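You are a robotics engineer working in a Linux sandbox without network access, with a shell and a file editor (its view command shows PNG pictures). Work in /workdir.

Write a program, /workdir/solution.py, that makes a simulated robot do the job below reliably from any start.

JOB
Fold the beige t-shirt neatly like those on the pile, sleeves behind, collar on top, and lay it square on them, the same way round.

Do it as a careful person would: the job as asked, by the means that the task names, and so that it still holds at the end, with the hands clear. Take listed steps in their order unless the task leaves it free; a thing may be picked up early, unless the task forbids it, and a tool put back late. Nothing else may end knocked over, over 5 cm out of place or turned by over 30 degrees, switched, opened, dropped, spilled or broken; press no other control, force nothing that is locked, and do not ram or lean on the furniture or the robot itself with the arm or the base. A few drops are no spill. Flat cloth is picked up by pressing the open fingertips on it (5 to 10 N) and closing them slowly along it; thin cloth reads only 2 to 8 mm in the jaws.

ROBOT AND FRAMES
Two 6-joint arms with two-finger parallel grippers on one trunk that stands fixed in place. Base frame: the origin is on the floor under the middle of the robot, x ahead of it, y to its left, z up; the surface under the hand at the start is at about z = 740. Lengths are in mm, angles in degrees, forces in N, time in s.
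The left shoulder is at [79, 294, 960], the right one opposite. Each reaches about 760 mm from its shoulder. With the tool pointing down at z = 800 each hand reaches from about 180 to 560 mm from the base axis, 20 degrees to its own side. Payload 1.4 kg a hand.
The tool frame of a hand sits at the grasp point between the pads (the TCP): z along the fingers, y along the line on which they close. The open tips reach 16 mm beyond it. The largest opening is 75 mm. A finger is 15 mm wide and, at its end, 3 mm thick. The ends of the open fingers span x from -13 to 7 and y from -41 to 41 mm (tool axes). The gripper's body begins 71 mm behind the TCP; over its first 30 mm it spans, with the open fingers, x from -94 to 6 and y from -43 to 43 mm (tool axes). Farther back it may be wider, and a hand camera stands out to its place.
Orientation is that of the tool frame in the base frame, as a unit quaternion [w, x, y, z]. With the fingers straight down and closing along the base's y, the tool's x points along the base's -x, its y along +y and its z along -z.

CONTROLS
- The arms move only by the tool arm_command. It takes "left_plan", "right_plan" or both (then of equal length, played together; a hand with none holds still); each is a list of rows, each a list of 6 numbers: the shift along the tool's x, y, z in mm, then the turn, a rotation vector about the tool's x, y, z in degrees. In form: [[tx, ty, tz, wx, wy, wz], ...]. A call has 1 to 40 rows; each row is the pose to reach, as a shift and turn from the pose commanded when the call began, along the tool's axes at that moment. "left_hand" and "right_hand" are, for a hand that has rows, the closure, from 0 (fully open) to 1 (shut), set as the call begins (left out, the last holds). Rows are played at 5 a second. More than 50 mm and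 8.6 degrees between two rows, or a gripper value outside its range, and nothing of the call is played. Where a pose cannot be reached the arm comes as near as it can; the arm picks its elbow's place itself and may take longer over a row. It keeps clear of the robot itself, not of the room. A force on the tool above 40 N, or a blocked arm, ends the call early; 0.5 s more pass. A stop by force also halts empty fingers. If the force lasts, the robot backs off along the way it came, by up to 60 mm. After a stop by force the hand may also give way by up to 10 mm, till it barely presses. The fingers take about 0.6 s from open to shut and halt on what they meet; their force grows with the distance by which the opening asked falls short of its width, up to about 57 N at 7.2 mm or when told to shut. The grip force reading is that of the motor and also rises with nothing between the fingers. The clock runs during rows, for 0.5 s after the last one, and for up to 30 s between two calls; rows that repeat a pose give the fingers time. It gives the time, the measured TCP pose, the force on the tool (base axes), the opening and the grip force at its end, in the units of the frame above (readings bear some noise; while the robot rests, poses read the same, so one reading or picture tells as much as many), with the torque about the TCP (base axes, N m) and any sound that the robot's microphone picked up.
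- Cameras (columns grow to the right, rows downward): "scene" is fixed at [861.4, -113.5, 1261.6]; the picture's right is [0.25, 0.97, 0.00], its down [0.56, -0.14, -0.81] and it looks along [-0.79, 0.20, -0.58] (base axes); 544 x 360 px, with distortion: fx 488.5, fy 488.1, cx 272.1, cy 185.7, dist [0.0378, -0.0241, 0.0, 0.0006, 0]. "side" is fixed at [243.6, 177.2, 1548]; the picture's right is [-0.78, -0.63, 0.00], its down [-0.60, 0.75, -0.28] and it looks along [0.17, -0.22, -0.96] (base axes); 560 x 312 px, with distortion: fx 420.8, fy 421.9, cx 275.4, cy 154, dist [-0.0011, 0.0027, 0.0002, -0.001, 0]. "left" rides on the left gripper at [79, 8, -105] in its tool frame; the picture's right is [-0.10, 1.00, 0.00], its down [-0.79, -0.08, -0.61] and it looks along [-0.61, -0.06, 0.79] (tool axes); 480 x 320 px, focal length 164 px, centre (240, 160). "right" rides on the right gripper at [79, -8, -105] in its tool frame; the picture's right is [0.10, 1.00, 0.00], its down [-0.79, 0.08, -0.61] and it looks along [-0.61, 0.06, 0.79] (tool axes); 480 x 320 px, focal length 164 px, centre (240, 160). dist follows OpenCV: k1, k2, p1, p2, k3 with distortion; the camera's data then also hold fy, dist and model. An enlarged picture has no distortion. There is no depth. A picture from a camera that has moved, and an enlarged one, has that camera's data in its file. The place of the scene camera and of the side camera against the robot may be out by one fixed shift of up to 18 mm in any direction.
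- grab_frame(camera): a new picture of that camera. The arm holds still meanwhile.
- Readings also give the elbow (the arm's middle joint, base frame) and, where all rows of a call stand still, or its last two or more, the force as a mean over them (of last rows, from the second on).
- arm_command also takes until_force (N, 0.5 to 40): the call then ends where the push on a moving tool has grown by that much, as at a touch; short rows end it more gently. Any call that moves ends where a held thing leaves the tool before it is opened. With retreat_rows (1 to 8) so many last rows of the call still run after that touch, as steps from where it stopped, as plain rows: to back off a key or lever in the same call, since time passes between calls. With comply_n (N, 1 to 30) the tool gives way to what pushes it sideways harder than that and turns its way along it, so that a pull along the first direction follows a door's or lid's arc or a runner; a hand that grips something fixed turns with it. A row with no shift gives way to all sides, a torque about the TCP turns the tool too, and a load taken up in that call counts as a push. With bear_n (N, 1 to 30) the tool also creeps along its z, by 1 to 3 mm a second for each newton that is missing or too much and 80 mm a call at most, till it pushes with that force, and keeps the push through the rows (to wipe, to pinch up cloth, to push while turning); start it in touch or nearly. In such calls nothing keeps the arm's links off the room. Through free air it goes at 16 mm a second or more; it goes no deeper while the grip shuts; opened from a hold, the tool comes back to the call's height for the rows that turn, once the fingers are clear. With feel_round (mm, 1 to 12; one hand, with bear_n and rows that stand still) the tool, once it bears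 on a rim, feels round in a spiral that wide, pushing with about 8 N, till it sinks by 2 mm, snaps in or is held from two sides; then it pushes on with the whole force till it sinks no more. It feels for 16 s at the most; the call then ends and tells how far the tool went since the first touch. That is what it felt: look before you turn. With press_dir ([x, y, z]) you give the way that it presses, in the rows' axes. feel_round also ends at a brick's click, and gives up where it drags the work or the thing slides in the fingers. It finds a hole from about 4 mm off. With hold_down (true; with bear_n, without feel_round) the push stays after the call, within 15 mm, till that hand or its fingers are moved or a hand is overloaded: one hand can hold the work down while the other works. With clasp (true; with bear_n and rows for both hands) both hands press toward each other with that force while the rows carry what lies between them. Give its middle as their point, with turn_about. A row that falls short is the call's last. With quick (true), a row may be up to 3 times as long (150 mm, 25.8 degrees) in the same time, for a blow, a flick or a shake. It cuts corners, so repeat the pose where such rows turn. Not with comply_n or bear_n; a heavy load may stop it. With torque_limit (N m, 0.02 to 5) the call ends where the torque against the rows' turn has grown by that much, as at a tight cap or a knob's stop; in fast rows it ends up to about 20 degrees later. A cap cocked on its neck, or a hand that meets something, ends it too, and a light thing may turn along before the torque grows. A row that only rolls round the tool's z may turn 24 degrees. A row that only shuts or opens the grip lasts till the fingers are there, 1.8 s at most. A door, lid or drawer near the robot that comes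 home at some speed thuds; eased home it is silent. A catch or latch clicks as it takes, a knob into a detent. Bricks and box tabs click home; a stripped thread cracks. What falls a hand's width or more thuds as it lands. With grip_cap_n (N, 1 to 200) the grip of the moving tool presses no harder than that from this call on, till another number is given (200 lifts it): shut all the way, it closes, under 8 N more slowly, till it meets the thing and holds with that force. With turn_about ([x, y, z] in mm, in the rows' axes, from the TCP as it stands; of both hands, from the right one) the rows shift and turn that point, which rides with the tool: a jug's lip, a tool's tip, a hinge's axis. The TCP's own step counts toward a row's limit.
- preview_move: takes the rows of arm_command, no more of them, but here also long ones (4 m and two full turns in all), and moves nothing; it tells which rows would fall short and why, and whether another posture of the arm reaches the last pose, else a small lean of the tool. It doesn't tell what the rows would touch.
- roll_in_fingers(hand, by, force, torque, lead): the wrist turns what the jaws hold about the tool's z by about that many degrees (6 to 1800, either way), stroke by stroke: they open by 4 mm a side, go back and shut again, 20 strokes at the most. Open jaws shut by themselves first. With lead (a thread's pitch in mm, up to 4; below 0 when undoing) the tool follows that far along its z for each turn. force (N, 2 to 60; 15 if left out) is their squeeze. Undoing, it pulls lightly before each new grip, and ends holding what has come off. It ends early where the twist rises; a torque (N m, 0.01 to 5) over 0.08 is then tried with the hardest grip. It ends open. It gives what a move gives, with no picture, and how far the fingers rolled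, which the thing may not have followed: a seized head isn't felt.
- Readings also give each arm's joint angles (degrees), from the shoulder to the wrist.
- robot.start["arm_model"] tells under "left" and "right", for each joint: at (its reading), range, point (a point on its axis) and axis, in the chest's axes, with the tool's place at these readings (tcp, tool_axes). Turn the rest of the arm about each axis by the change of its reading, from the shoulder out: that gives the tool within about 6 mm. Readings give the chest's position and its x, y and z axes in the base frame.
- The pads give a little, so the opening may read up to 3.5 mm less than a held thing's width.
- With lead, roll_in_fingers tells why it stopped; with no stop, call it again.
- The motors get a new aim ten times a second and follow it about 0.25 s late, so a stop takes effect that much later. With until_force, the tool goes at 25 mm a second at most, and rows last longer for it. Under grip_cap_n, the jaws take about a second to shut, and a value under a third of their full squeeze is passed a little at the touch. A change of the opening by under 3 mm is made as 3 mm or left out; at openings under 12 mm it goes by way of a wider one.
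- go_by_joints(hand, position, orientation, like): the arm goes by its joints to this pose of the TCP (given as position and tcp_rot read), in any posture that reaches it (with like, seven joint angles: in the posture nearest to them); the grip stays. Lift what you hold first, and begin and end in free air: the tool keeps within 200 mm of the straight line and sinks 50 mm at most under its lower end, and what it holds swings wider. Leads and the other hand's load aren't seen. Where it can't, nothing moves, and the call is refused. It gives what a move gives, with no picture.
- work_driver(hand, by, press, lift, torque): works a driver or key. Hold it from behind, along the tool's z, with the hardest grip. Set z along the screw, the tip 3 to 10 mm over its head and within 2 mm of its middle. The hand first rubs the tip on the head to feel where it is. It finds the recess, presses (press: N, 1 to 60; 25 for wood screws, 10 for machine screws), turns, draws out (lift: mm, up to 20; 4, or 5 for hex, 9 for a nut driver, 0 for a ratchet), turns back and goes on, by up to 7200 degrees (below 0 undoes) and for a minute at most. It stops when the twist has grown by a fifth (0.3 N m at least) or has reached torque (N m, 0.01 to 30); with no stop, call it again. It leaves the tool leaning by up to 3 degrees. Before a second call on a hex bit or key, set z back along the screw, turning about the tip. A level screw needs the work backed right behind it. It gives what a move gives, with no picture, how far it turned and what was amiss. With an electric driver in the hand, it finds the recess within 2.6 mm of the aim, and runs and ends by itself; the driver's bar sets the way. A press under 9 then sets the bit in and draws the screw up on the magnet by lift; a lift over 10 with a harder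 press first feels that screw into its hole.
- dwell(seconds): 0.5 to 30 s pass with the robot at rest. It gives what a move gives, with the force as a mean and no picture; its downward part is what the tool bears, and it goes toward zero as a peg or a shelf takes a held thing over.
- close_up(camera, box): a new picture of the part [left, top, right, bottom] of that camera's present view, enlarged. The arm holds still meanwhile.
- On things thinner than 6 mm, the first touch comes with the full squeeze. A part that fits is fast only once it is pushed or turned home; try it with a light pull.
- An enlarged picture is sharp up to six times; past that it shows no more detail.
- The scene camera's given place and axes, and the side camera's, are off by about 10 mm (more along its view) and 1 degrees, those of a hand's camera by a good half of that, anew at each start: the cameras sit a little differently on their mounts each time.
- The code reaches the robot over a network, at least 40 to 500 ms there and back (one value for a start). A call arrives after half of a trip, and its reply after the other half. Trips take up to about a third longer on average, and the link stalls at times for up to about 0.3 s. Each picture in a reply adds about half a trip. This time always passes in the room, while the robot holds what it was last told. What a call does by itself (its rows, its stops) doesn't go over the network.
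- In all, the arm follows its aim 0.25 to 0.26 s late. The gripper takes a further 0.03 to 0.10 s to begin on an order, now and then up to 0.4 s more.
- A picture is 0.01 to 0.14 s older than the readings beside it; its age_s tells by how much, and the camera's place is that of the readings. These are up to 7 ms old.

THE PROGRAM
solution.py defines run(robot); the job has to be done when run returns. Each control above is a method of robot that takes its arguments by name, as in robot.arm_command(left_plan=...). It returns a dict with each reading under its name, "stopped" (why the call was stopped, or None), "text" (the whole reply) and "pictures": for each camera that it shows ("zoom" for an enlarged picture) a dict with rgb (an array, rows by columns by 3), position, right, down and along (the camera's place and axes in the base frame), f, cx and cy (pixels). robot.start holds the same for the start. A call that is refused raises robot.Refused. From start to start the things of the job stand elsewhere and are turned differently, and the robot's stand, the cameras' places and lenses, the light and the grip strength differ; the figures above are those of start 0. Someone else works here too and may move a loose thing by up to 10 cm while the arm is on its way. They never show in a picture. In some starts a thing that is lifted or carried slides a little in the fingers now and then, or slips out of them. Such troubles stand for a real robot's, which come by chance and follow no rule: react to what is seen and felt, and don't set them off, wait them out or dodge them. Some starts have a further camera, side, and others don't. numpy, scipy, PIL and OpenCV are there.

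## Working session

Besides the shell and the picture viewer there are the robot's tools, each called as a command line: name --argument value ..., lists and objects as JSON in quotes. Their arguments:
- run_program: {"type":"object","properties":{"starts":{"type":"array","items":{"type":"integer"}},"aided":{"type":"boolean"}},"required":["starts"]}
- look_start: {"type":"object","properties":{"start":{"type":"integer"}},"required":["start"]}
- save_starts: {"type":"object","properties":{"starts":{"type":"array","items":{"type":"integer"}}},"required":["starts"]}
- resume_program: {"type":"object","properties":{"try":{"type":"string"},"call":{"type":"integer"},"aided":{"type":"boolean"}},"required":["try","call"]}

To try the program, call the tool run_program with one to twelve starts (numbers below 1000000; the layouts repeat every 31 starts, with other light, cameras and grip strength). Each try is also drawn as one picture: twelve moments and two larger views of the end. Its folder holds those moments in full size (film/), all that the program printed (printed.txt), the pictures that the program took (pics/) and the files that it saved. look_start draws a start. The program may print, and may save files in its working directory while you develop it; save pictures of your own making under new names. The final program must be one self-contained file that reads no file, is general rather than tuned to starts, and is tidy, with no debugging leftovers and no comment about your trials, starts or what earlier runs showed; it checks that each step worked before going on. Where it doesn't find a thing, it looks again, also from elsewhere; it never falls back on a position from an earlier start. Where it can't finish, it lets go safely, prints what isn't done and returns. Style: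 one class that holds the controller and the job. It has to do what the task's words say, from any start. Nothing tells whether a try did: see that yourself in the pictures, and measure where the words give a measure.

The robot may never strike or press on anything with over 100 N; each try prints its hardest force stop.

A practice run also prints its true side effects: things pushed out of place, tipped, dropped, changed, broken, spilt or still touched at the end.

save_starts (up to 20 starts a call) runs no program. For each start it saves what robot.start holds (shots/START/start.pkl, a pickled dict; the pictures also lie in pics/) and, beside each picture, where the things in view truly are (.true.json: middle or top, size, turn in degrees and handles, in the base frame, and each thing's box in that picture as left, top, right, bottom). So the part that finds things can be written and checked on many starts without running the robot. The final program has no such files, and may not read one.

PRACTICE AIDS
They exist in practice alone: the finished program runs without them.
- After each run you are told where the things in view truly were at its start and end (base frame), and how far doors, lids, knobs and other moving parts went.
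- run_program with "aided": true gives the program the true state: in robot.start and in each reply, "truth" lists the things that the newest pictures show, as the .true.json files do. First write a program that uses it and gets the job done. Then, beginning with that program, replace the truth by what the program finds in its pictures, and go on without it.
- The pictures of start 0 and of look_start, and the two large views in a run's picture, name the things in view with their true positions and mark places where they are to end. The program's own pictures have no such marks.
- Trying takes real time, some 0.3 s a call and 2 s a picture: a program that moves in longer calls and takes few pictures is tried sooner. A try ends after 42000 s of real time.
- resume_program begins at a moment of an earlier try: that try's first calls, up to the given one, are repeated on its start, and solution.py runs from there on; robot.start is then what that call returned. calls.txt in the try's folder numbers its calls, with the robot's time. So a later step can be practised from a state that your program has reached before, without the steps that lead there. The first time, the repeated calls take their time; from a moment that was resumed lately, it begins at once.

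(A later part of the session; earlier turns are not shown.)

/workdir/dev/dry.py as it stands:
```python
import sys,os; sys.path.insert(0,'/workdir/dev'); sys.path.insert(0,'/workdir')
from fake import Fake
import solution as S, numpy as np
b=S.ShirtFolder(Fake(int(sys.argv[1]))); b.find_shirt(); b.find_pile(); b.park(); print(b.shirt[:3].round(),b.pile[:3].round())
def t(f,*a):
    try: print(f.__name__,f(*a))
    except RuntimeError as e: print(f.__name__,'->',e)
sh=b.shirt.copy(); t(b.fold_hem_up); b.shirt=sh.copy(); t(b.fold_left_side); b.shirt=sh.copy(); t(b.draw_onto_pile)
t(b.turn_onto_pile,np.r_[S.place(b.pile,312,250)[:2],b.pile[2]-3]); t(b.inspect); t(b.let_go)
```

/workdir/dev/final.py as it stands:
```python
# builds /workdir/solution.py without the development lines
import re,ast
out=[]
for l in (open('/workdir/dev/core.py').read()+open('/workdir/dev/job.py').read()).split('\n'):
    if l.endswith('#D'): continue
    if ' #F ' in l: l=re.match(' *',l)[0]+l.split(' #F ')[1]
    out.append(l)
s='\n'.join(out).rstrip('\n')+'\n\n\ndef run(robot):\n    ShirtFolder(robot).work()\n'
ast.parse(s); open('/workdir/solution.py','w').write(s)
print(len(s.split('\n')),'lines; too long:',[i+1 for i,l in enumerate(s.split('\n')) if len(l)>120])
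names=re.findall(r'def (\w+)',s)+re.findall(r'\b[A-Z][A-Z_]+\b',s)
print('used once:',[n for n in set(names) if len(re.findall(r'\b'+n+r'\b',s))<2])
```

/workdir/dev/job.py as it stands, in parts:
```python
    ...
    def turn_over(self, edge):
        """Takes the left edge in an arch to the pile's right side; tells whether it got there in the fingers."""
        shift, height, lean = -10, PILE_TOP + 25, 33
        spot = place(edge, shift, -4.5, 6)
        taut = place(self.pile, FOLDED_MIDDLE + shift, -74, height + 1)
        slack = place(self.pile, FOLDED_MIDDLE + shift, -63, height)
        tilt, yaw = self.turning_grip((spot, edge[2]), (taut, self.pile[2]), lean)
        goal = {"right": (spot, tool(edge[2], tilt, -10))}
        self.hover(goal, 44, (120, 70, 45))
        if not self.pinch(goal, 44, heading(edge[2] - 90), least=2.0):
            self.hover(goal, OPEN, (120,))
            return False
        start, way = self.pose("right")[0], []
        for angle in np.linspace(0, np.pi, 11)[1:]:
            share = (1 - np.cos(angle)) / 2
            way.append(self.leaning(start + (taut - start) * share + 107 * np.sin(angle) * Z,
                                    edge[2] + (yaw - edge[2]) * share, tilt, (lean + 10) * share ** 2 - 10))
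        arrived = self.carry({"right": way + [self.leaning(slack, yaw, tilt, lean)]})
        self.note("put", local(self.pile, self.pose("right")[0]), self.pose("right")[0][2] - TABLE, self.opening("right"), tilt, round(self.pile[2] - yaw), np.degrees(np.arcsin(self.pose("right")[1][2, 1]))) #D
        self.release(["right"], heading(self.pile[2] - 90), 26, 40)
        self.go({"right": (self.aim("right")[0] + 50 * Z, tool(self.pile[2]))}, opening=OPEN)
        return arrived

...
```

View /workdir/dev/a.png

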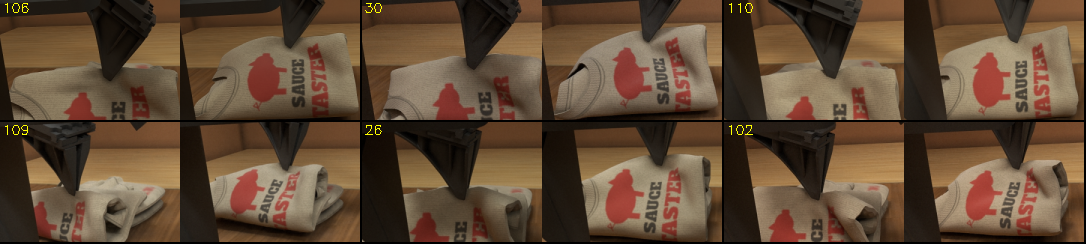

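```bash
cd /workdir; sed -i 's/shift, height, lean = -10, PILE_TOP + 25, 33/shift, height, lean = -18, PILE_TOP + 25, 33/; s/share + 107 \* np.sin(angle) \* Z/share + 60 * np.sin(angle) * Z/; s/Takes the left edge in an arch to the pile/Takes the left edge in a low arch to the pile/' dev/job.py; python3 dev/final.py; python3 dev/dry.py 3 2>&1 | tail -5; wc -l solution.py; sed -n 1,330p solution.py
```

```text
968 lines; too long: []
used once: ['__init__', 'INTER_CUBIC', 'INTER_LINEAR', 'run']
fold_left_side -> the left side could not be folded in
draw_onto_pile [405.5  96.3  11.5]
turn_onto_pile None
inspect -> the shirt does not lie square on the pile; the shirt's front does not lie flat on top (its edges are within 26 mm of the pile's, its collar within 8 mm of the middle)
let_go None
967 solution.py
"""Folds a t-shirt that lies back up on the table and lays it face up on the pile at its right.

The hand cameras find the shirt, whose outline also serves to correct the arms' readings. The hem is laid up to
the collar and the left side is folded in. Then the right sleeve is drawn onto the pile and the body is turned
over onto it like a page. Lengths are in mm, angles in degrees and forces in N.
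"""
import re

import cv2
import numpy as np
from scipy.optimize import least_squares
from scipy.spatial.transform import Rotation

HANDS = ("right", "left")
SIDE = {"right": -1, "left": 1}
X, Y, Z = np.eye(3)
TABLE = 740.0

# The arm: link lengths, joint stiffness in N mm / rad, and places in the tool frame.
UPPER_ARM, FOREARM, WRIST_DROP, SHOULDER_OUT, FOREARM_BEND = 264.0, 252.2, 74.0, 20.0, 13.8
STIFFNESS = np.array([95, 95, 95, 15, 15, 15]) * 1e3
TIP = np.array([-3.0, 0.0, 16.0])
WRIST = np.array([-44.0, 0.0, -166.0])
FINGER_POINTS = np.array([[4.3, -39.0, 15.0], [4.3, 39.0, 15.0]])
OPEN, MOST_ROWS = 75.0, 40
# What an arm's readings may be off by: joint zeros and sag (degrees), and a linear field of shifts (mm).
ERROR_SPREAD = np.r_[1, 3, 3, 4, 2.5, 4, 0.7, 0.7, np.tile([10, 3, 3, 3], 3)]

# Half of the flat shirt's outline: u runs from the hem to the collar, v to the left.
OUTLINE = np.array([(0, 0), (0, 166.3), (261, 166.2), (246, 203.5), (340, 261.3), (376.3, 203),
                    (405.7, 147), (420.7, 108), (436.8, 67.2), (448.5, 53.2), (437.6, 33),
                    (433.9, 16), (433.7, 0)], float)
NECK, CUFF, CUFF_GRIP = OUTLINE[-1, 0], OUTLINE[4], np.array([334.5, 247.3])
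CLOTH, WOOD = 1, -1

# A shape is a frame (x, y, yaw) and five cuts: each side's distance from the middle at hem and neck, the bottom's u.
RIGHT, LEFT, BOTTOM = slice(3, 5), slice(5, 7), 7
UNFOLDED = np.array([400.0, 400, 400, 400, -100])
FOLDED = np.array([94.0, 94, 94, 94, 219])
PILE_SIZE, PILE_TOP = np.array([229.0, 189.0]), 42.0
# The u of the chest, of the pile's middle and of the folded body's middle; where the hem and the side are folded.
CHEST, PILE_MIDDLE, FOLDED_MIDDLE = 333.0, 315.0, 312.0
HEM_FOLD, SIDE_FOLD = 186.0, 64.0
# The jaws' opening under which they hold too little cloth to lift it, and none at all.
THIN_HOLD, NO_HOLD = 1.3, 0.4

# Poses over the shirt as (u, v outward, height, yaw outward, tilt).
WIDE_VIEWS = ((60, 120, 240, 0, 0), (150, 200, 240, -70, 0), (160, 60, 240, -20, 0), (100, 0, 200, 30, 0),
              (40, 80, 220, -90, 0))
NEAR_VIEWS = ((30, 100, 100, -90, 0), (40, 130, 110, 0, 0), (250, 120, 200, -50, 10), (320, 230, 120, -50, 0),
              (300, 210, 130, 20, 10), (290, 0, 170, 0, 20))
# Places (x, y outward) from which both hands look for the shirt, and pairs of (x, y, yaw) to look for the pile.
SHIRT_LOOKOUTS = ((330, 150), (400, 120), (300, 300))
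PILE_LOOKOUTS = (((420, -300, -90), (400, -380, -10)), ((380, -500, -60), (480, -420, 60)),
                 ((300, -350, 30), (480, -200, 0)))


def turn(axis, degrees=1.0):
    return cv2.Rodrigues(np.radians(np.asarray(axis, float) * degrees))[0]


def turn_between(a, b):
    """The rotation vector, in degrees and base axes, that takes orientation a to b."""
    return np.degrees(Rotation.from_matrix(b @ a.T).as_rotvec())


def blend(a, b, share):
    return a[0] + (b[0] - a[0]) * share, turn(turn_between(a[1], b[1]), share) @ a[1]


def unit(vector):
    return vector / np.linalg.norm(vector)


def tool(yaw, tilt=0.0, lean=0.0):
    """Fingers down, turned by yaw, tilted about the closing line and leaned along it."""
    return turn(Z, yaw) @ turn(X, lean) @ turn(-Y, tilt) @ np.diag([-1.0, 1.0, -1.0])


def heading(yaw):
    return turn(Z, yaw)[:, 0]


def place(frame, u, v, height=0.0):
    """The base-frame point at (u, v) of a frame (x, y, yaw) on the table."""
    return np.array([frame[0], frame[1], TABLE]) + turn(Z, frame[2]) @ [u, v, height]


def local(frame, points):
    """The (u, v) of base-frame points in a frame on the table."""
    return (np.asarray(points)[..., :2] - frame[:2]) @ turn(Z, frame[2])[:2, :2]


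def mesh(us, vs):
    return np.dstack(np.meshgrid(us, vs, indexing="ij"))


def level_grid(frame, us, vs, height):
    """The base-frame points of a level grid in a frame on the table."""
    return place(frame, 0, 0, height) + mesh(us, vs) @ turn(Z, frame[2]).T[:2]


def outline_gap(points):
    """How far (u, v) points lie outside the flat shirt's outline."""
    edge = np.diff(OUTLINE, axis=0)
    offset = np.c_[points[:, 0], np.abs(points[:, 1])][:, None] - OUTLINE[:-1]
    along = np.clip((offset * edge).sum(2) / (edge * edge).sum(1), 0, 1)
    distance = np.linalg.norm(offset - along[..., None] * edge, axis=2)
    rows, nearest = np.arange(len(points)), distance.argmin(1)
    offset, edge = offset[rows, nearest], edge[nearest]
    return distance[rows, nearest] * np.sign(edge[:, 0] * offset[:, 1] - edge[:, 1] * offset[:, 0])


def shape_gap(shape, points):
    """How far base-frame points lie outside a shape: a frame and the cuts that folds make in the outline."""
    uv = local(shape, points)
    share = np.c_[1 - uv[:, 0] / NECK, uv[:, 0] / NECK]
    return np.max([outline_gap(uv), -uv[:, 1] - share @ shape[RIGHT], uv[:, 1] - share @ shape[LEFT],
                   shape[BOTTOM] - uv[:, 0]], axis=0)


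def robust_fit(misfit, start, spread, widths, expected):
    """Gauss-Newton steps that heed misfits of about each width in turn and keep near the expected values."""
    state, loose = start, spread > 0
    free = np.eye(len(start))[loose] * spread
    for width in widths:
        now = misfit(state)
        slopes = np.array([misfit(state + 1e-5 * step) - now for step in free]).T / 1e-5
        steady = np.abs(slopes / spread[loose]).max(1) < 100
        weight = 0.4 / (1 + (now / width) ** 2) ** 0.75 / np.sqrt(width) * steady
        system = np.vstack([slopes * weight[:, None], np.eye(len(free))])
        excess = np.r_[now * weight, (state - expected)[loose] / spread[loose]]
        state = state - np.linalg.lstsq(system, excess, rcond=None)[0] @ free
    return state


class ShirtFolder:
    """The controller of both arms and their cameras, and the job. A step that fails raises RuntimeError."""

    def __init__(self, robot):
        self.robot = robot
        self.reading = robot.start
        trunk = np.array(robot.start["chest position"], float)
        self.base = {h: trunk + np.array(robot.start["arm_model"][h]["point"][0]) * [1, 1, 0] for h in HANDS}
        self.sent = {h: self.read_pose(h) for h in HANDS}
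        self.error = {h: np.zeros(len(ERROR_SPREAD)) for h in HANDS}
        self.stated_mount = {}
        for hand in HANDS:
            tip, axes = self.sent[hand]
            position, rows = self.camera_of(robot.start["pictures"][hand])
            self.stated_mount[hand] = axes.T @ (position - tip), rows @ axes
        self.mount = dict(self.stated_mount)
        self.colours = {}
        self.shirt = self.pile = self.pile_pattern = None

    # The arms' geometry. A pose is (middle of the fingertips, tool axes).

    def read_pose(self, hand):
        w, x, y, z = self.reading[hand + "_tcp_rot"]
        axes = Rotation.from_quat([x, y, z, w]).as_matrix()
        return np.array(self.reading[hand + "_position"]) + axes @ TIP, axes

    def linkage(self, hand, pose):
        """Each joint's point and axis for a pose, and whether the joints' ranges allow it."""
        tip, axes = pose
        base, fingers = self.base[hand], axes[:, 2]
        wrist = tip + axes @ (WRIST - TIP)
        out = unit((wrist - base) * [1, 1, 0])
        across = np.array([-out[1], out[0], 0.0])
        pitch = np.arctan2(-fingers[2], fingers @ out)
        drop = np.cos(pitch) * out - np.sin(pitch) * Z
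        hinge = np.sin(pitch) * out + np.cos(pitch) * Z
        shoulder, knuckle = base + SHOULDER_OUT * out, wrist - WRIST_DROP * drop
        span = knuckle - shoulder
        length = np.linalg.norm(span)
        rise = np.arccos(np.clip((length ** 2 + UPPER_ARM ** 2 - FOREARM ** 2) / (2 * length * UPPER_ARM), -1, 1))
        elbow = shoulder + turn(across, -np.degrees(rise)) @ span * UPPER_ARM / length
        forearm = knuckle - elbow
        bend = np.degrees(pitch - np.arctan2(-forearm[2], forearm @ out)) - FOREARM_BEND
        roll = np.degrees(np.arctan2(-axes[:, 1] @ hinge, -axes[:, 0] @ hinge))
        allowed = 130 < length < 505 and abs(bend) < 85 and abs(roll) < 115
        return (np.array([base, shoulder, elbow, knuckle, wrist, wrist]),
                np.array([Z, across, across, across, hinge, fingers]), allowed)

    def bent(self, hand, pose, angles):
        """The pose after turning each joint by a few degrees."""
        tip, axes = pose
        points, directions, _ = self.linkage(hand, pose)
        for point, direction, angle in list(zip(points, directions, angles))[::-1]:
            rotation = turn(direction, angle)
            tip, axes = point + rotation @ (tip - point), rotation @ axes
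        return tip, axes

    def actual(self, hand, pose):
        """Where the hand truly is when the motors read this pose."""
        error = self.error[hand]
        angles = error[:6].copy()
        angles[1:3] += error[6:8] * (np.linalg.norm((pose[0] - self.base[hand])[:2]) - 450) / 200
        tip, axes = self.bent(hand, pose, angles)
        return tip + error[8:].reshape(3, 4) @ np.r_[1, (pose[0] - [450, 0, 880]) / 200], axes

    def nominal(self, hand, pose, ease=True):
        """The pose to ask of the motors; with ease the tool is tilted as far as the reach needs."""
        tip, axes = pose
        for _ in range(3):
            true_tip, true_axes = self.actual(hand, (tip, axes))
            tip, axes = tip + pose[0] - true_tip, pose[1] @ true_axes.T @ axes
            if ease:
                axes = self.eased(hand, (tip, axes))[1]
        return tip, axes

    def eased(self, hand, pose):
        """The motor pose with the least change of tilt that the joints allow."""
        _, directions, allowed = self.linkage(hand, pose)
        if not allowed:
            for angle in np.outer(np.arange(1.5, 80, 1.5), [-1, 1]).ravel():
                tilted = pose[0], turn(directions[1], angle) @ pose[1]
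                if self.linkage(hand, tilted)[2]:
                    return tilted
        return pose

    def reaches(self, hand, pose):
        return self.linkage(hand, self.nominal(hand, pose, ease=False))[2]

    def steepest(self, hand, tip, yaw):
        """The most upright tool that reaches a point with some room to spare, or None."""
        for tilt in range(0, 52, 2):
            axes = tool(yaw, tilt)
            if all(self.reaches(hand, (tip + rise * Z, axes)) for rise in (-12, 25)):
                return axes
        return None

    def pressed(self, hand, pose, force):
        """The command under which the soft joints press down at a pose with that force."""
        points, directions, _ = self.linkage(hand, pose)
        torque = np.cross(directions, pose[0] - points) @ (-force * Z)
        return self.bent(hand, pose, np.degrees(torque / STIFFNESS))

    def pose(self, hand):
        return self.actual(hand, self.read_pose(hand))

    def aim(self, hand):
        return self.actual(hand, self.sent[hand])

    def opening(self, hand):
        return self.reading[hand + "_grip_width"]

    # Motion

    def plan(self, hand, poses):
        """The rows that take a hand from its last command through these motor poses."""
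        tip, axes = self.sent[hand]
        return [np.r_[axes.T @ (p - r @ TIP - tip) + TIP, axes.T @ turn_between(axes, r)].tolist() for p, r in poses]

    def can_play(self, hand, way):
        """Whether the arm, by its own preview, gets through these motor poses clear of the robot."""
        return "fall short" not in self.robot.preview_move(**{hand + "_plan": self.plan(hand, way)})["text"]

    def can_press(self, hand, pose):
        tip, axes = self.pressed(hand, self.nominal(hand, pose), 12)
        return self.can_play(hand, [(tip + 120 * Z, axes), (tip + 40 * Z, axes), (tip - 6 * X, axes)])

    def rows_along(self, ways, step, swing, ease):
        """Cuts the hands' ways into equal numbers of poses no more than step and swing apart."""
        rows = {h: [self.sent[h]] for h in ways}
        for goals in zip(*ways.values()):
            legs = {h: (rows[h][-1], goal) for h, goal in zip(ways, goals)}
            length = max(np.linalg.norm(b[0] - a[0]) for a, b in legs.values())
            angle = max(np.linalg.norm(turn_between(a[1], b[1])) for a, b in legs.values())
            count = int(np.ceil(max(length / step, angle / swing, 1)))
            for hand, (a, b) in legs.items():
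                poses = [blend(a, b, (k + 1) / count) for k in range(count)]
                rows[hand] += [self.eased(hand, pose) for pose in poses] if ease else poses
        return {h: rows[h][1:] for h in ways}

    def play(self, ways, step=44.0, opening=None, hold=0):
        """Plays ways of motor poses, on past rows that fall short; tells whether the hands got to their ends."""
        poses = self.rows_along(self.rows_along(ways, step, 7.9, True), 46.0, 8.4, False)
        poses = {h: way + way[-1:] * hold for h, way in poses.items()}
        arguments = {h + "_plan": self.plan(h, way[:MOST_ROWS]) for h, way in poses.items()}
        if opening is not None:
            arguments.update({h + "_hand": 1 - opening / OPEN for h in ways})
        self.reading = self.robot.arm_command(**arguments)
        short = dict(re.findall(r"(left|right) hand out of reach[^:]*: row (\d+)", self.reading["text"]))
        played = min(map(int, short.values()), default=MOST_ROWS)
        self.sent.update({h: way[:played][-1] for h, way in poses.items()})
        astray = any(np.linalg.norm(self.sent[h][0] - self.read_pose(h)[0]) > 70 for h in ways)
        halted = astray or bool(self.reading["stopped"])
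        self.sent.update({h: self.read_pose(h) for h in (ways if halted else short)})
        rest = {h: way[played:] for h, way in poses.items() if way[played:]}
        if rest and not halted:
            return self.play(rest, step, opening)
        return not (halted or short)

    def follow(self, ways, **options):
        return self.play({h: [self.nominal(h, pose) for pose in way] for h, way in ways.items()}, **options)

    def go(self, goals, **options):
        return self.follow({h: [pose] for h, pose in goals.items()}, **options)

    def grip(self, hands, opening, hold):
        self.play({h: [self.sent[h]] for h in hands}, opening=opening, hold=hold)

    def park(self, hands=HANDS):
        self.go({h: (np.array([260.0, SIDE[h] * 400.0, 960.0]), tool(0)) for h in hands}, opening=OPEN)

    def over(self, hand, u, v, height, yaw=0.0, tilt=0.0):
        """A pose over the shirt; v and yaw count outward, to the hand's own side."""
        return place(self.shirt, u, SIDE[hand] * v, height), tool(self.shirt[2] + SIDE[hand] * yaw, tilt)

    # Pictures

    @staticmethod
    def camera_of(picture):
        return np.array(picture["position"], float), np.array([picture[k] for k in ("right", "down", "along")], float)

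    @staticmethod
    def shades(rgb):
        """Per pixel: a tint that tells wood from cloth in glare and shadow, brightness, redness and yellowness."""
        red, green, blue = np.log(cv2.GaussianBlur(rgb.astype(np.float32), (0, 0), 0.8) + 2).transpose(2, 0, 1)
        return np.array([red - 1.25 * green + 0.25 * blue, np.exp(green), red - green, green - blue])

    @staticmethod
    def pixels(view, points):
        """Where points given in the camera's axes show in a picture."""
        depth = np.where(points[..., 2:] > 1, points[..., 2:], np.nan)
        return np.nan_to_num(points[..., :2] / depth * view["f"] + [view["cx"], view["cy"]], nan=-1e4)

    def snap(self, hand):
        """A view: a new picture of a hand's camera, with the motor pose from which it was taken."""
```

run_program --starts '[112,113,114,115,116,117,118,119,120,121,122,123]'

```text
start 112: the program ran to its end; ended at 323 s after 146 calls; force stops 0; side effects: none; picture: runs/037_start112/film.png
truly, at the start (base frame, mm): beige t-shirt middle [494.0, 53.0, 742.0], its own corners (two of the hem, then the upper outer ends) [[315.0, -168.0, 742.0], [227.0, 153.0, 742.0], [538.0, 327.0, 743.0], [671.0, -160.0, 743.0]], the middle of its top edge [690.0, 107.0, 742.0], 100% lying open; side handle middle [444.0, 470.0, 762.0], turned -75.0 degrees; water pan middle [230.0, 458.0, 772.0], turned -75.0 degrees; lid knob middle [343.0, 499.0, 757.0], turned -75.0 degrees; handle rest middle [438.0, 494.0, 750.0], turned -75.0 degrees; side handle middle [431.0, 518.0, 762.0], turned -75.0 degrees
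truly, at the end (base frame, mm): beige t-shirt middle [536.0, -360.0, 793.0], its own corners (two of the hem, then the upper outer ends) [[610.0, -306.0, 784.0], [620.0, -399.0, 792.0], [527.0, -298.0, 799.0], [588.0, -397.0, 783.0]], the middle of its top edge [652.0, -328.0, 783.0], 29% lying open; water pan middle [230.0, 458.0, 772.0], turned -75.0 degrees; lid knob middle [343.0, 499.0, 757.0], turned -75.0 degrees; side handle middle [444.0, 470.0, 762.0], turned -75.0 degrees; side handle middle [431.0, 518.0, 762.0], turned -75.0 degrees; fire door middle [148.0, 594.0, 784.0], turned -75.0 degrees; handle rest middle [438.0, 494.0, 750.0], turned -75.0 degrees; smoker lid middle [349.0, 646.0, 775.0], turned -75.0 degrees; folded beige t-shirt middle [546.0, -358.0, 771.0], turned -72.0 degrees; folded beige t-shirt middle [546.0, -349.0, 750.0], turned -75.0 degrees; parts stand middle [123.0, 678.0, 763.0], turned -75.0 degrees
Done: the shirt lies folded on the pile; its edges are within 4 mm of the pile's, its collar within 2 mm of the middle.

start 113: the program ran to its end; ended at 288 s after 148 calls; force stops 0; side effects: none; picture: runs/037_start113/film.png
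truly, at the start (base frame, mm): beige t-shirt middle [459.0, 89.0, 742.0], its own corners (two of the hem, then the upper outer ends) [[279.0, -133.0, 742.0], [191.0, 188.0, 742.0], [503.0, 363.0, 743.0], [636.0, -124.0, 743.0]], the middle of its top edge [654.0, 142.0, 742.0], 100% lying open; folded beige t-shirt middle [496.0, -330.0, 771.0], turned -82.0 degrees; folded beige t-shirt middle [497.0, -322.0, 750.0], turned -85.0 degrees; side handle middle [409.0, 505.0, 762.0], turned -75.0 degrees; water pan middle [194.0, 493.0, 772.0], turned -75.0 degrees; lid knob middle [307.0, 535.0, 757.0], turned -75.0 degrees; handle rest middle [402.0, 530.0, 750.0], turned -75.0 degrees; side handle middle [396.0, 554.0, 762.0], turned -75.0 degrees
truly, at the end (base frame, mm): beige t-shirt middle [484.0, -345.0, 794.0], its own corners (two of the hem, then the upper outer ends) [[609.0, -251.0, 768.0], [560.0, -367.0, 783.0], [520.0, -324.0, 787.0], [524.0, -365.0, 783.0]], the middle of its top edge [593.0, -326.0, 789.0], 30% lying open; water pan middle [194.0, 493.0, 772.0], turned -75.0 degrees; lid knob middle [307.0, 535.0, 757.0], turned -75.0 degrees; handle rest middle [402.0, 530.0, 750.0], turned -75.0 degrees; folded beige t-shirt middle [496.0, -330.0, 771.0], turned -82.0 degrees; folded beige t-shirt middle [497.0, -322.0, 750.0], turned -85.0 degrees
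Done: the shirt lies folded on the pile; its edges are within 24 mm of the pile's, its collar within 4 mm of the middle.

start 114: the program ran to its end; ended at 273 s after 153 calls; force stops 0; side effects: none; picture: runs/037_start114/film.png
truly, at the start (base frame, mm): beige t-shirt middle [459.0, 18.0, 742.0], its own corners (two of the hem, then the upper outer ends) [[279.0, -204.0, 742.0], [191.0, 118.0, 742.0], [503.0, 292.0, 743.0], [636.0, -195.0, 743.0]], the middle of its top edge [654.0, 72.0, 742.0], 100% lying open; folded beige t-shirt middle [481.0, -375.0, 771.0], turned -87.0 degrees; folded beige t-shirt middle [483.0, -369.0, 750.0], turned -90.0 degrees; side handle middle [409.0, 435.0, 762.0], turned -75.0 degrees; water pan middle [194.0, 423.0, 772.0], turned -75.0 degrees; lid knob middle [307.0, 464.0, 757.0], turned -75.0 degrees; handle rest middle [402.0, 459.0, 750.0], turned -75.0 degrees; side handle middle [396.0, 483.0, 762.0], turned -75.0 degrees
truly, at the end (base frame, mm): beige t-shirt middle [463.0, -361.0, 793.0], its own corners (two of the hem, then the upper outer ends) [[550.0, -334.0, 784.0], [509.0, -394.0, 802.0], [456.0, -305.0, 791.0], [501.0, -407.0, 782.0]], the middle of its top edge [586.0, -354.0, 792.0], 28% lying open; lid knob middle [307.0, 464.0, 757.0], turned -75.0 degrees; water pan middle [194.0, 423.0, 772.0], turned -75.0 degrees; side handle middle [409.0, 435.0, 762.0], turned -75.0 degrees; side handle middle [396.0, 483.0, 762.0], turned -75.0 degrees; handle rest middle [402.0, 459.0, 750.0], turned -75.0 degrees; smoker lid middle [314.0, 611.0, 775.0], turned -75.0 degrees; folded beige t-shirt middle [481.0, -375.0, 771.0], turned -87.0 degrees; folded beige t-shirt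 middle [483.0, -369.0, 750.0], turned -90.0 degrees; parts stand middle [88.0, 642.0, 763.0], turned -75.0 degrees
Done: the shirt lies folded on the pile; its edges are within 12 mm of the pile's, its collar within 14 mm of the middle.

start 115: the program ran to its end; ended at 248 s after 148 calls; force stops 0; side effects: none; picture: runs/037_start115/film.png
truly, at the start (base frame, mm): beige t-shirt middle [459.0, -53.0, 742.0], its own corners (two of the hem, then the upper outer ends) [[279.0, -274.0, 742.0], [191.0, 47.0, 742.0], [503.0, 221.0, 743.0], [636.0, -266.0, 743.0]], the middle of its top edge [654.0, 1.0, 742.0], 100% lying open; side handle middle [409.0, 364.0, 762.0], turned -75.0 degrees; water pan middle [194.0, 352.0, 772.0], turned -75.0 degrees; lid knob middle [307.0, 393.0, 757.0], turned -75.0 degrees; handle rest middle [402.0, 388.0, 750.0], turned -75.0 degrees; side handle middle [396.0, 412.0, 762.0], turned -75.0 degrees; folded beige t-shirt middle [473.0, -506.0, 771.0], turned -92.0 degrees; folded beige t-shirt middle [475.0, -501.0, 750.0], turned -94.0 degrees; smoker lid middle [314.0, 540.0, 775.0], turned -75.0 degrees
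truly, at the end (base frame, mm): beige t-shirt middle [455.0, -512.0, 794.0], its own corners (two of the hem, then the upper outer ends) [[539.0, -488.0, 786.0], [518.0, -584.0, 793.0], [471.0, -466.0, 795.0], [491.0, -558.0, 782.0]], the middle of its top edge [576.0, -524.0, 783.0], 29% lying open; lid knob middle [307.0, 393.0, 757.0], turned -75.0 degrees; water pan middle [194.0, 352.0, 772.0], turned -75.0 degrees; smoker lid middle [314.0, 540.0, 775.0], turned -75.0 degrees; side handle middle [396.0, 412.0, 762.0], turned -75.0 degrees; side handle middle [409.0, 364.0, 762.0], turned -75.0 degrees; fire door middle [112.0, 488.0, 784.0], turned -75.0 degrees; handle rest middle [402.0, 388.0, 750.0], turned -75.0 degrees; folded beige t-shirt middle [473.0, -506.0, 771.0], turned -92.0 degrees; folded beige t-shirt middle [475.0, -501.0, 750.0], turned -94.0 degrees; parts stand middle [88.0, 572.0, 763.0], turned -75.0 degrees; fire bowl middle [238.0, 753.0, 790.0], turned -75.0 degrees; leaflet middle [606.0, 605.0, 873.0], turned -75.0 degrees
Done: the shirt lies folded on the pile; its edges are within 8 mm of the pile's, its collar within 10 mm of the middle.

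start 116: the program ran to its end; ended at 281 s after 145 calls; force stops 0; side effects: none; picture: runs/037_start116/film.png
truly, at the start (base frame, mm): beige t-shirt middle [459.0, -53.0, 742.0], its own corners (two of the hem, then the upper outer ends) [[279.0, -274.0, 742.0], [191.0, 47.0, 742.0], [503.0, 221.0, 743.0], [636.0, -266.0, 743.0]], the middle of its top edge [654.0, 1.0, 742.0], 100% lying open; water pan middle [194.0, 352.0, 772.0], turned -75.0 degrees; side handle middle [409.0, 364.0, 762.0], turned -75.0 degrees; lid knob middle [307.0, 393.0, 757.0], turned -75.0 degrees; folded beige t-shirt middle [551.0, -476.0, 771.0], turned -100.0 degrees; folded beige t-shirt middle [554.0, -472.0, 750.0], turned -102.0 degrees; handle rest middle [402.0, 388.0, 750.0], turned -75.0 degrees; side handle middle [396.0, 412.0, 762.0], turned -75.0 degrees
truly, at the end (base frame, mm): beige t-shirt middle [539.0, -464.0, 793.0], its own corners (two of the hem, then the upper outer ends) [[625.0, -460.0, 786.0], [585.0, -537.0, 792.0], [566.0, -410.0, 790.0], [558.0, -522.0, 782.0]], the middle of its top edge [661.0, -490.0, 783.0], 29% lying open; water pan middle [194.0, 352.0, 772.0], turned -75.0 degrees; handle rest middle [402.0, 388.0, 750.0], turned -75.0 degrees; folded beige t-shirt middle [551.0, -476.0, 771.0], turned -100.0 degrees; folded beige t-shirt middle [554.0, -472.0, 750.0], turned -102.0 degrees; leaflet middle [606.0, 605.0, 873.0], turned -75.0 degrees
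Done: the shirt lies folded on the pile; its edges are within 8 mm of the pile's, its collar within 6 mm of the middle.

start 117: the program ran to its end; ended at 275 s after 146 calls; force stops 0; side effects: none; picture: runs/037_start117/film.png
truly, at the start (base frame, mm): beige t-shirt middle [494.0, 53.0, 742.0], its own corners (two of the hem, then the upper outer ends) [[315.0, -168.0, 742.0], [227.0, 153.0, 742.0], [538.0, 327.0, 743.0], [671.0, -160.0, 743.0]], the middle of its top edge [690.0, 107.0, 742.0], 100% lying open; side handle middle [444.0, 470.0, 762.0], turned -75.0 degrees; water pan middle [230.0, 458.0, 772.0], turned -75.0 degrees; folded beige t-shirt middle [509.0, -355.0, 771.0], turned -81.0 degrees; lid knob middle [343.0, 499.0, 757.0], turned -75.0 degrees; folded beige t-shirt middle [510.0, -347.0, 750.0], turned -84.0 degrees; handle rest middle [438.0, 494.0, 750.0], turned -75.0 degrees; side handle middle [431.0, 518.0, 762.0], turned -75.0 degrees
truly, at the end (base frame, mm): beige t-shirt middle [492.0, -354.0, 792.0], its own corners (two of the hem, then the upper outer ends) [[578.0, -305.0, 785.0], [556.0, -393.0, 794.0], [499.0, -300.0, 792.0], [531.0, -391.0, 782.0]], the middle of its top edge [612.0, -337.0, 783.0], 30% lying open; water pan middle [230.0, 458.0, 772.0], turned -75.0 degrees; side handle middle [444.0, 470.0, 762.0], turned -75.0 degrees; side handle middle [431.0, 518.0, 762.0], turned -75.0 degrees; handle rest middle [438.0, 494.0, 750.0], turned -75.0 degrees; fire door middle [148.0, 594.0, 784.0], turned -75.0 degrees; smoker lid middle [349.0, 646.0, 775.0], turned -75.0 degrees; folded beige t-shirt middle [509.0, -355.0, 771.0], turned -81.0 degrees; folded beige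 t-shirt middle [510.0, -347.0, 750.0], turned -84.0 degrees; parts stand middle [123.0, 678.0, 763.0], turned -75.0 degrees
Done: the shirt lies folded on the pile; its edges are within 8 mm of the pile's, its collar within 4 mm of the middle.

start 118: the program ran to its end; ended at 251 s after 145 calls; force stops 0; side effects: none; picture: runs/037_start118/film.png
truly, at the start (base frame, mm): beige t-shirt middle [530.0, 89.0, 742.0], its own corners (two of the hem, then the upper outer ends) [[350.0, -133.0, 742.0], [262.0, 188.0, 742.0], [574.0, 363.0, 743.0], [707.0, -124.0, 743.0]], the middle of its top edge [725.0, 142.0, 742.0], 100% lying open; water pan middle [265.0, 493.0, 772.0], turned -75.0 degrees; folded beige t-shirt middle [551.0, -290.0, 771.0], turned -70.0 degrees; folded beige t-shirt middle [550.0, -280.0, 750.0], turned -73.0 degrees; lid knob middle [378.0, 535.0, 757.0], turned -75.0 degrees
truly, at the end (base frame, mm): beige t-shirt middle [535.0, -287.0, 794.0], its own corners (two of the hem, then the upper outer ends) [[615.0, -229.0, 784.0], [620.0, -314.0, 797.0], [521.0, -239.0, 795.0], [590.0, -327.0, 782.0]], the middle of its top edge [647.0, -247.0, 783.0], 28% lying open; water pan middle [265.0, 493.0, 772.0], turned -75.0 degrees; lid knob middle [378.0, 535.0, 757.0], turned -75.0 degrees; fire door middle [183.0, 629.0, 784.0], turned -75.0 degrees; side handle middle [480.0, 505.0, 762.0], turned -75.0 degrees; side handle middle [466.0, 554.0, 762.0], turned -75.0 degrees; handle rest middle [473.0, 530.0, 750.0], turned -75.0 degrees; smoker lid middle [385.0, 682.0, 775.0], turned -75.0 degrees; folded beige t-shirt middle [551.0, -290.0, 771.0], turned -70.0 degrees; folded beige t-shirt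 middle [550.0, -280.0, 750.0], turned -73.0 degrees; parts stand middle [158.0, 713.0, 763.0], turned -75.0 degrees
Done: the shirt lies folded on the pile; its edges are within 4 mm of the pile's, its collar within 8 mm of the middle.

start 119: the program ran to its end; ended at 266 s after 148 calls; force stops 0; side effects: none; picture: runs/037_start119/film.png
truly, at the start (base frame, mm): beige t-shirt middle [459.0, 18.0, 742.0], its own corners (two of the hem, then the upper outer ends) [[279.0, -204.0, 742.0], [191.0, 118.0, 742.0], [503.0, 292.0, 743.0], [636.0, -195.0, 743.0]], the middle of its top edge [654.0, 72.0, 742.0], 100% lying open; folded beige t-shirt middle [473.0, -386.0, 771.0], turned -79.0 degrees; folded beige t-shirt middle [474.0, -378.0, 750.0], turned -82.0 degrees; water pan middle [194.0, 423.0, 772.0], turned -75.0 degrees; side handle middle [409.0, 435.0, 762.0], turned -75.0 degrees; lid knob middle [307.0, 464.0, 757.0], turned -75.0 degrees; handle rest middle [402.0, 459.0, 750.0], turned -75.0 degrees; side handle middle [396.0, 483.0, 762.0], turned -75.0 degrees
truly, at the end (base frame, mm): beige t-shirt middle [462.0, -382.0, 793.0], its own corners (two of the hem, then the upper outer ends) [[553.0, -326.0, 786.0], [535.0, -434.0, 793.0], [476.0, -327.0, 791.0], [513.0, -420.0, 782.0]], the middle of its top edge [580.0, -363.0, 783.0], 30% lying open; water pan middle [194.0, 423.0, 772.0], turned -75.0 degrees; lid knob middle [307.0, 464.0, 757.0], turned -75.0 degrees; fire door middle [112.0, 558.0, 784.0], turned -75.0 degrees; smoker lid middle [314.0, 611.0, 775.0], turned -75.0 degrees; folded beige t-shirt middle [473.0, -386.0, 771.0], turned -79.0 degrees; folded beige t-shirt middle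 [474.0, -378.0, 750.0], turned -82.0 degrees; parts stand middle [88.0, 642.0, 763.0], turned -75.0 degrees
Done: the shirt lies folded on the pile; its edges are within 6 mm of the pile's, its collar within 8 mm of the middle.

start 120: the program ran to its end; ended at 251 s after 146 calls; force stops 0; side effects: none; picture: runs/037_start120/film.png
truly, at the start (base frame, mm): beige t-shirt middle [494.0, 53.0, 742.0], its own corners (two of the hem, then the upper outer ends) [[315.0, -168.0, 742.0], [227.0, 153.0, 742.0], [538.0, 327.0, 743.0], [671.0, -160.0, 743.0]], the middle of its top edge [690.0, 107.0, 742.0], 100% lying open; side handle middle [444.0, 470.0, 762.0], turned -75.0 degrees; water pan middle [230.0, 458.0, 772.0], turned -75.0 degrees; lid knob middle [343.0, 499.0, 757.0], turned -75.0 degrees; handle rest middle [438.0, 494.0, 750.0], turned -75.0 degrees; folded beige t-shirt middle [576.0, -368.0, 771.0], turned -87.0 degrees; side handle middle [431.0, 518.0, 762.0], turned -75.0 degrees; folded beige t-shirt middle [578.0, -362.0, 750.0], turned -90.0 degrees
truly, at the end (base frame, mm): beige t-shirt middle [555.0, -368.0, 794.0], its own corners (two of the hem, then the upper outer ends) [[647.0, -335.0, 784.0], [624.0, -422.0, 793.0], [576.0, -310.0, 791.0], [598.0, -418.0, 782.0]], the middle of its top edge [670.0, -366.0, 783.0], 27% lying open; water pan middle [230.0, 458.0, 772.0], turned -75.0 degrees; folded beige t-shirt middle [576.0, -368.0, 771.0], turned -87.0 degrees; folded beige t-shirt middle [578.0, -362.0, 750.0], turned -90.0 degrees
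Done: the shirt lies folded on the pile; its edges are within 12 mm of the pile's, its collar within 2 mm of the middle.

start 121: the program ran to its end; ended at 266 s after 148 calls; force stops 0; side effects: none; picture: runs/037_start121/film.png
truly, at the start (base frame, mm): beige t-shirt middle [459.0, 18.0, 742.0], its own corners (two of the hem, then the upper outer ends) [[279.0, -204.0, 742.0], [191.0, 118.0, 742.0], [503.0, 292.0, 743.0], [636.0, -195.0, 743.0]], the middle of its top edge [654.0, 72.0, 742.0], 100% lying open; folded beige t-shirt middle [524.0, -404.0, 771.0], turned -83.0 degrees; folded beige t-shirt middle [525.0, -396.0, 750.0], turned -85.0 degrees; water pan middle [194.0, 423.0, 772.0], turned -75.0 degrees; side handle middle [409.0, 435.0, 762.0], turned -75.0 degrees; lid knob middle [307.0, 464.0, 757.0], turned -75.0 degrees; handle rest middle [402.0, 459.0, 750.0], turned -75.0 degrees; side handle middle [396.0, 483.0, 762.0], turned -75.0 degrees
truly, at the end (base frame, mm): beige t-shirt middle [509.0, -407.0, 794.0], its own corners (two of the hem, then the upper outer ends) [[580.0, -351.0, 787.0], [568.0, -449.0, 803.0], [532.0, -352.0, 800.0], [545.0, -441.0, 790.0]], the middle of its top edge [631.0, -395.0, 783.0], 30% lying open; lid knob middle [307.0, 464.0, 757.0], turned -75.0 degrees; water pan middle [194.0, 423.0, 772.0], turned -75.0 degrees; side handle middle [409.0, 435.0, 762.0], turned -75.0 degrees; side handle middle [396.0, 483.0, 762.0], turned -75.0 degrees; handle rest middle [402.0, 459.0, 750.0], turned -75.0 degrees; fire door middle [112.0, 558.0, 784.0], turned -75.0 degrees; smoker lid middle [314.0, 611.0, 775.0], turned -75.0 degrees; folded beige t-shirt middle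 [524.0, -404.0, 771.0], turned -83.0 degrees; folded beige t-shirt middle [525.0, -396.0, 750.0], turned -85.0 degrees; parts stand middle [88.0, 642.0, 763.0], turned -75.0 degrees
Done: the shirt lies folded on the pile; its edges are within 8 mm of the pile's, its collar within 2 mm of the middle.

start 122: the program ran to its end; ended at 250 s after 146 calls; force stops 0; side effects: none; picture: runs/037_start122/film.png
truly, at the start (base frame, mm): beige t-shirt middle [494.0, 53.0, 742.0], its own corners (two of the hem, then the upper outer ends) [[315.0, -168.0, 742.0], [227.0, 153.0, 742.0], [538.0, 327.0, 743.0], [671.0, -160.0, 743.0]], the middle of its top edge [690.0, 107.0, 742.0], 100% lying open; side handle middle [444.0, 470.0, 762.0], turned -75.0 degrees; water pan middle [230.0, 458.0, 772.0], turned -75.0 degrees; lid knob middle [343.0, 499.0, 757.0], turned -75.0 degrees; handle rest middle [438.0, 494.0, 750.0], turned -75.0 degrees; side handle middle [431.0, 518.0, 762.0], turned -75.0 degrees; folded beige t-shirt middle [502.0, -347.0, 771.0], turned -72.0 degrees; folded beige t-shirt middle [502.0, -338.0, 750.0], turned -74.0 degrees
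truly, at the end (base frame, mm): beige t-shirt middle [485.0, -347.0, 793.0], its own corners (two of the hem, then the upper outer ends) [[563.0, -293.0, 786.0], [567.0, -387.0, 797.0], [475.0, -298.0, 794.0], [529.0, -377.0, 783.0]], the middle of its top edge [602.0, -311.0, 783.0], 29% lying open; water pan middle [230.0, 458.0, 772.0], turned -75.0 degrees; lid knob middle [343.0, 499.0, 757.0], turned -75.0 degrees; side handle middle [444.0, 470.0, 762.0], turned -75.0 degrees; fire door middle [148.0, 594.0, 784.0], turned -75.0 degrees; handle rest middle [438.0, 494.0, 750.0], turned -75.0 degrees; smoker lid middle [349.0, 646.0, 775.0], turned -75.0 degrees; folded beige t-shirt middle [502.0, -347.0, 771.0], turned -72.0 degrees; folded beige t-shirt middle [502.0, -338.0, 750.0], turned -74.0 degrees; parts stand middle [123.0, 678.0, 763.0], turned -75.0 degrees
Done: the shirt lies folded on the pile; its edges are within 6 mm of the pile's, its collar within 6 mm of the middle.

start 123: the program ran to its end; ended at 274 s after 147 calls; force stops 0; side effects: none; picture: runs/037_start123/film.png
truly, at the start (base frame, mm): beige t-shirt middle [459.0, -53.0, 742.0], its own corners (two of the hem, then the upper outer ends) [[279.0, -274.0, 742.0], [191.0, 47.0, 742.0], [503.0, 221.0, 743.0], [636.0, -266.0, 743.0]], the middle of its top edge [654.0, 1.0, 742.0], 100% lying open; side handle middle [409.0, 364.0, 762.0], turned -75.0 degrees; water pan middle [194.0, 352.0, 772.0], turned -75.0 degrees; lid knob middle [307.0, 393.0, 757.0], turned -75.0 degrees; handle rest middle [402.0, 388.0, 750.0], turned -75.0 degrees; folded beige t-shirt middle [502.0, -456.0, 771.0], turned -61.0 degrees; side handle middle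 [396.0, 412.0, 762.0], turned -75.0 degrees; folded beige t-shirt middle [504.0, -449.0, 750.0], turned -63.0 degrees
truly, at the end (base frame, mm): beige t-shirt middle [484.0, -459.0, 793.0], its own corners (two of the hem, then the upper outer ends) [[540.0, -411.0, 785.0], [568.0, -490.0, 793.0], [467.0, -407.0, 791.0], [534.0, -490.0, 783.0]], the middle of its top edge [595.0, -396.0, 783.0], 30% lying open; lid knob middle [307.0, 393.0, 757.0], turned -75.0 degrees; water pan middle [194.0, 352.0, 772.0], turned -75.0 degrees; smoker lid middle [314.0, 540.0, 775.0], turned -75.0 degrees; fire door middle [112.0, 488.0, 784.0], turned -75.0 degrees; side handle middle [409.0, 364.0, 762.0], turned -75.0 degrees; handle rest middle [402.0, 388.0, 750.0], turned -75.0 degrees; parts stand middle [88.0, 572.0, 763.0], turned -75.0 degrees; folded beige t-shirt middle [502.0, -456.0, 771.0], turned -61.0 degrees; folded beige t-shirt middle [504.0, -449.0, 750.0], turned -63.0 degrees; leaflet middle [606.0, 605.0, 873.0], turned -75.0 degrees
Done: the shirt lies folded on the pile; its edges are within 6 mm of the pile's, its collar within 10 mm of the middle.
```

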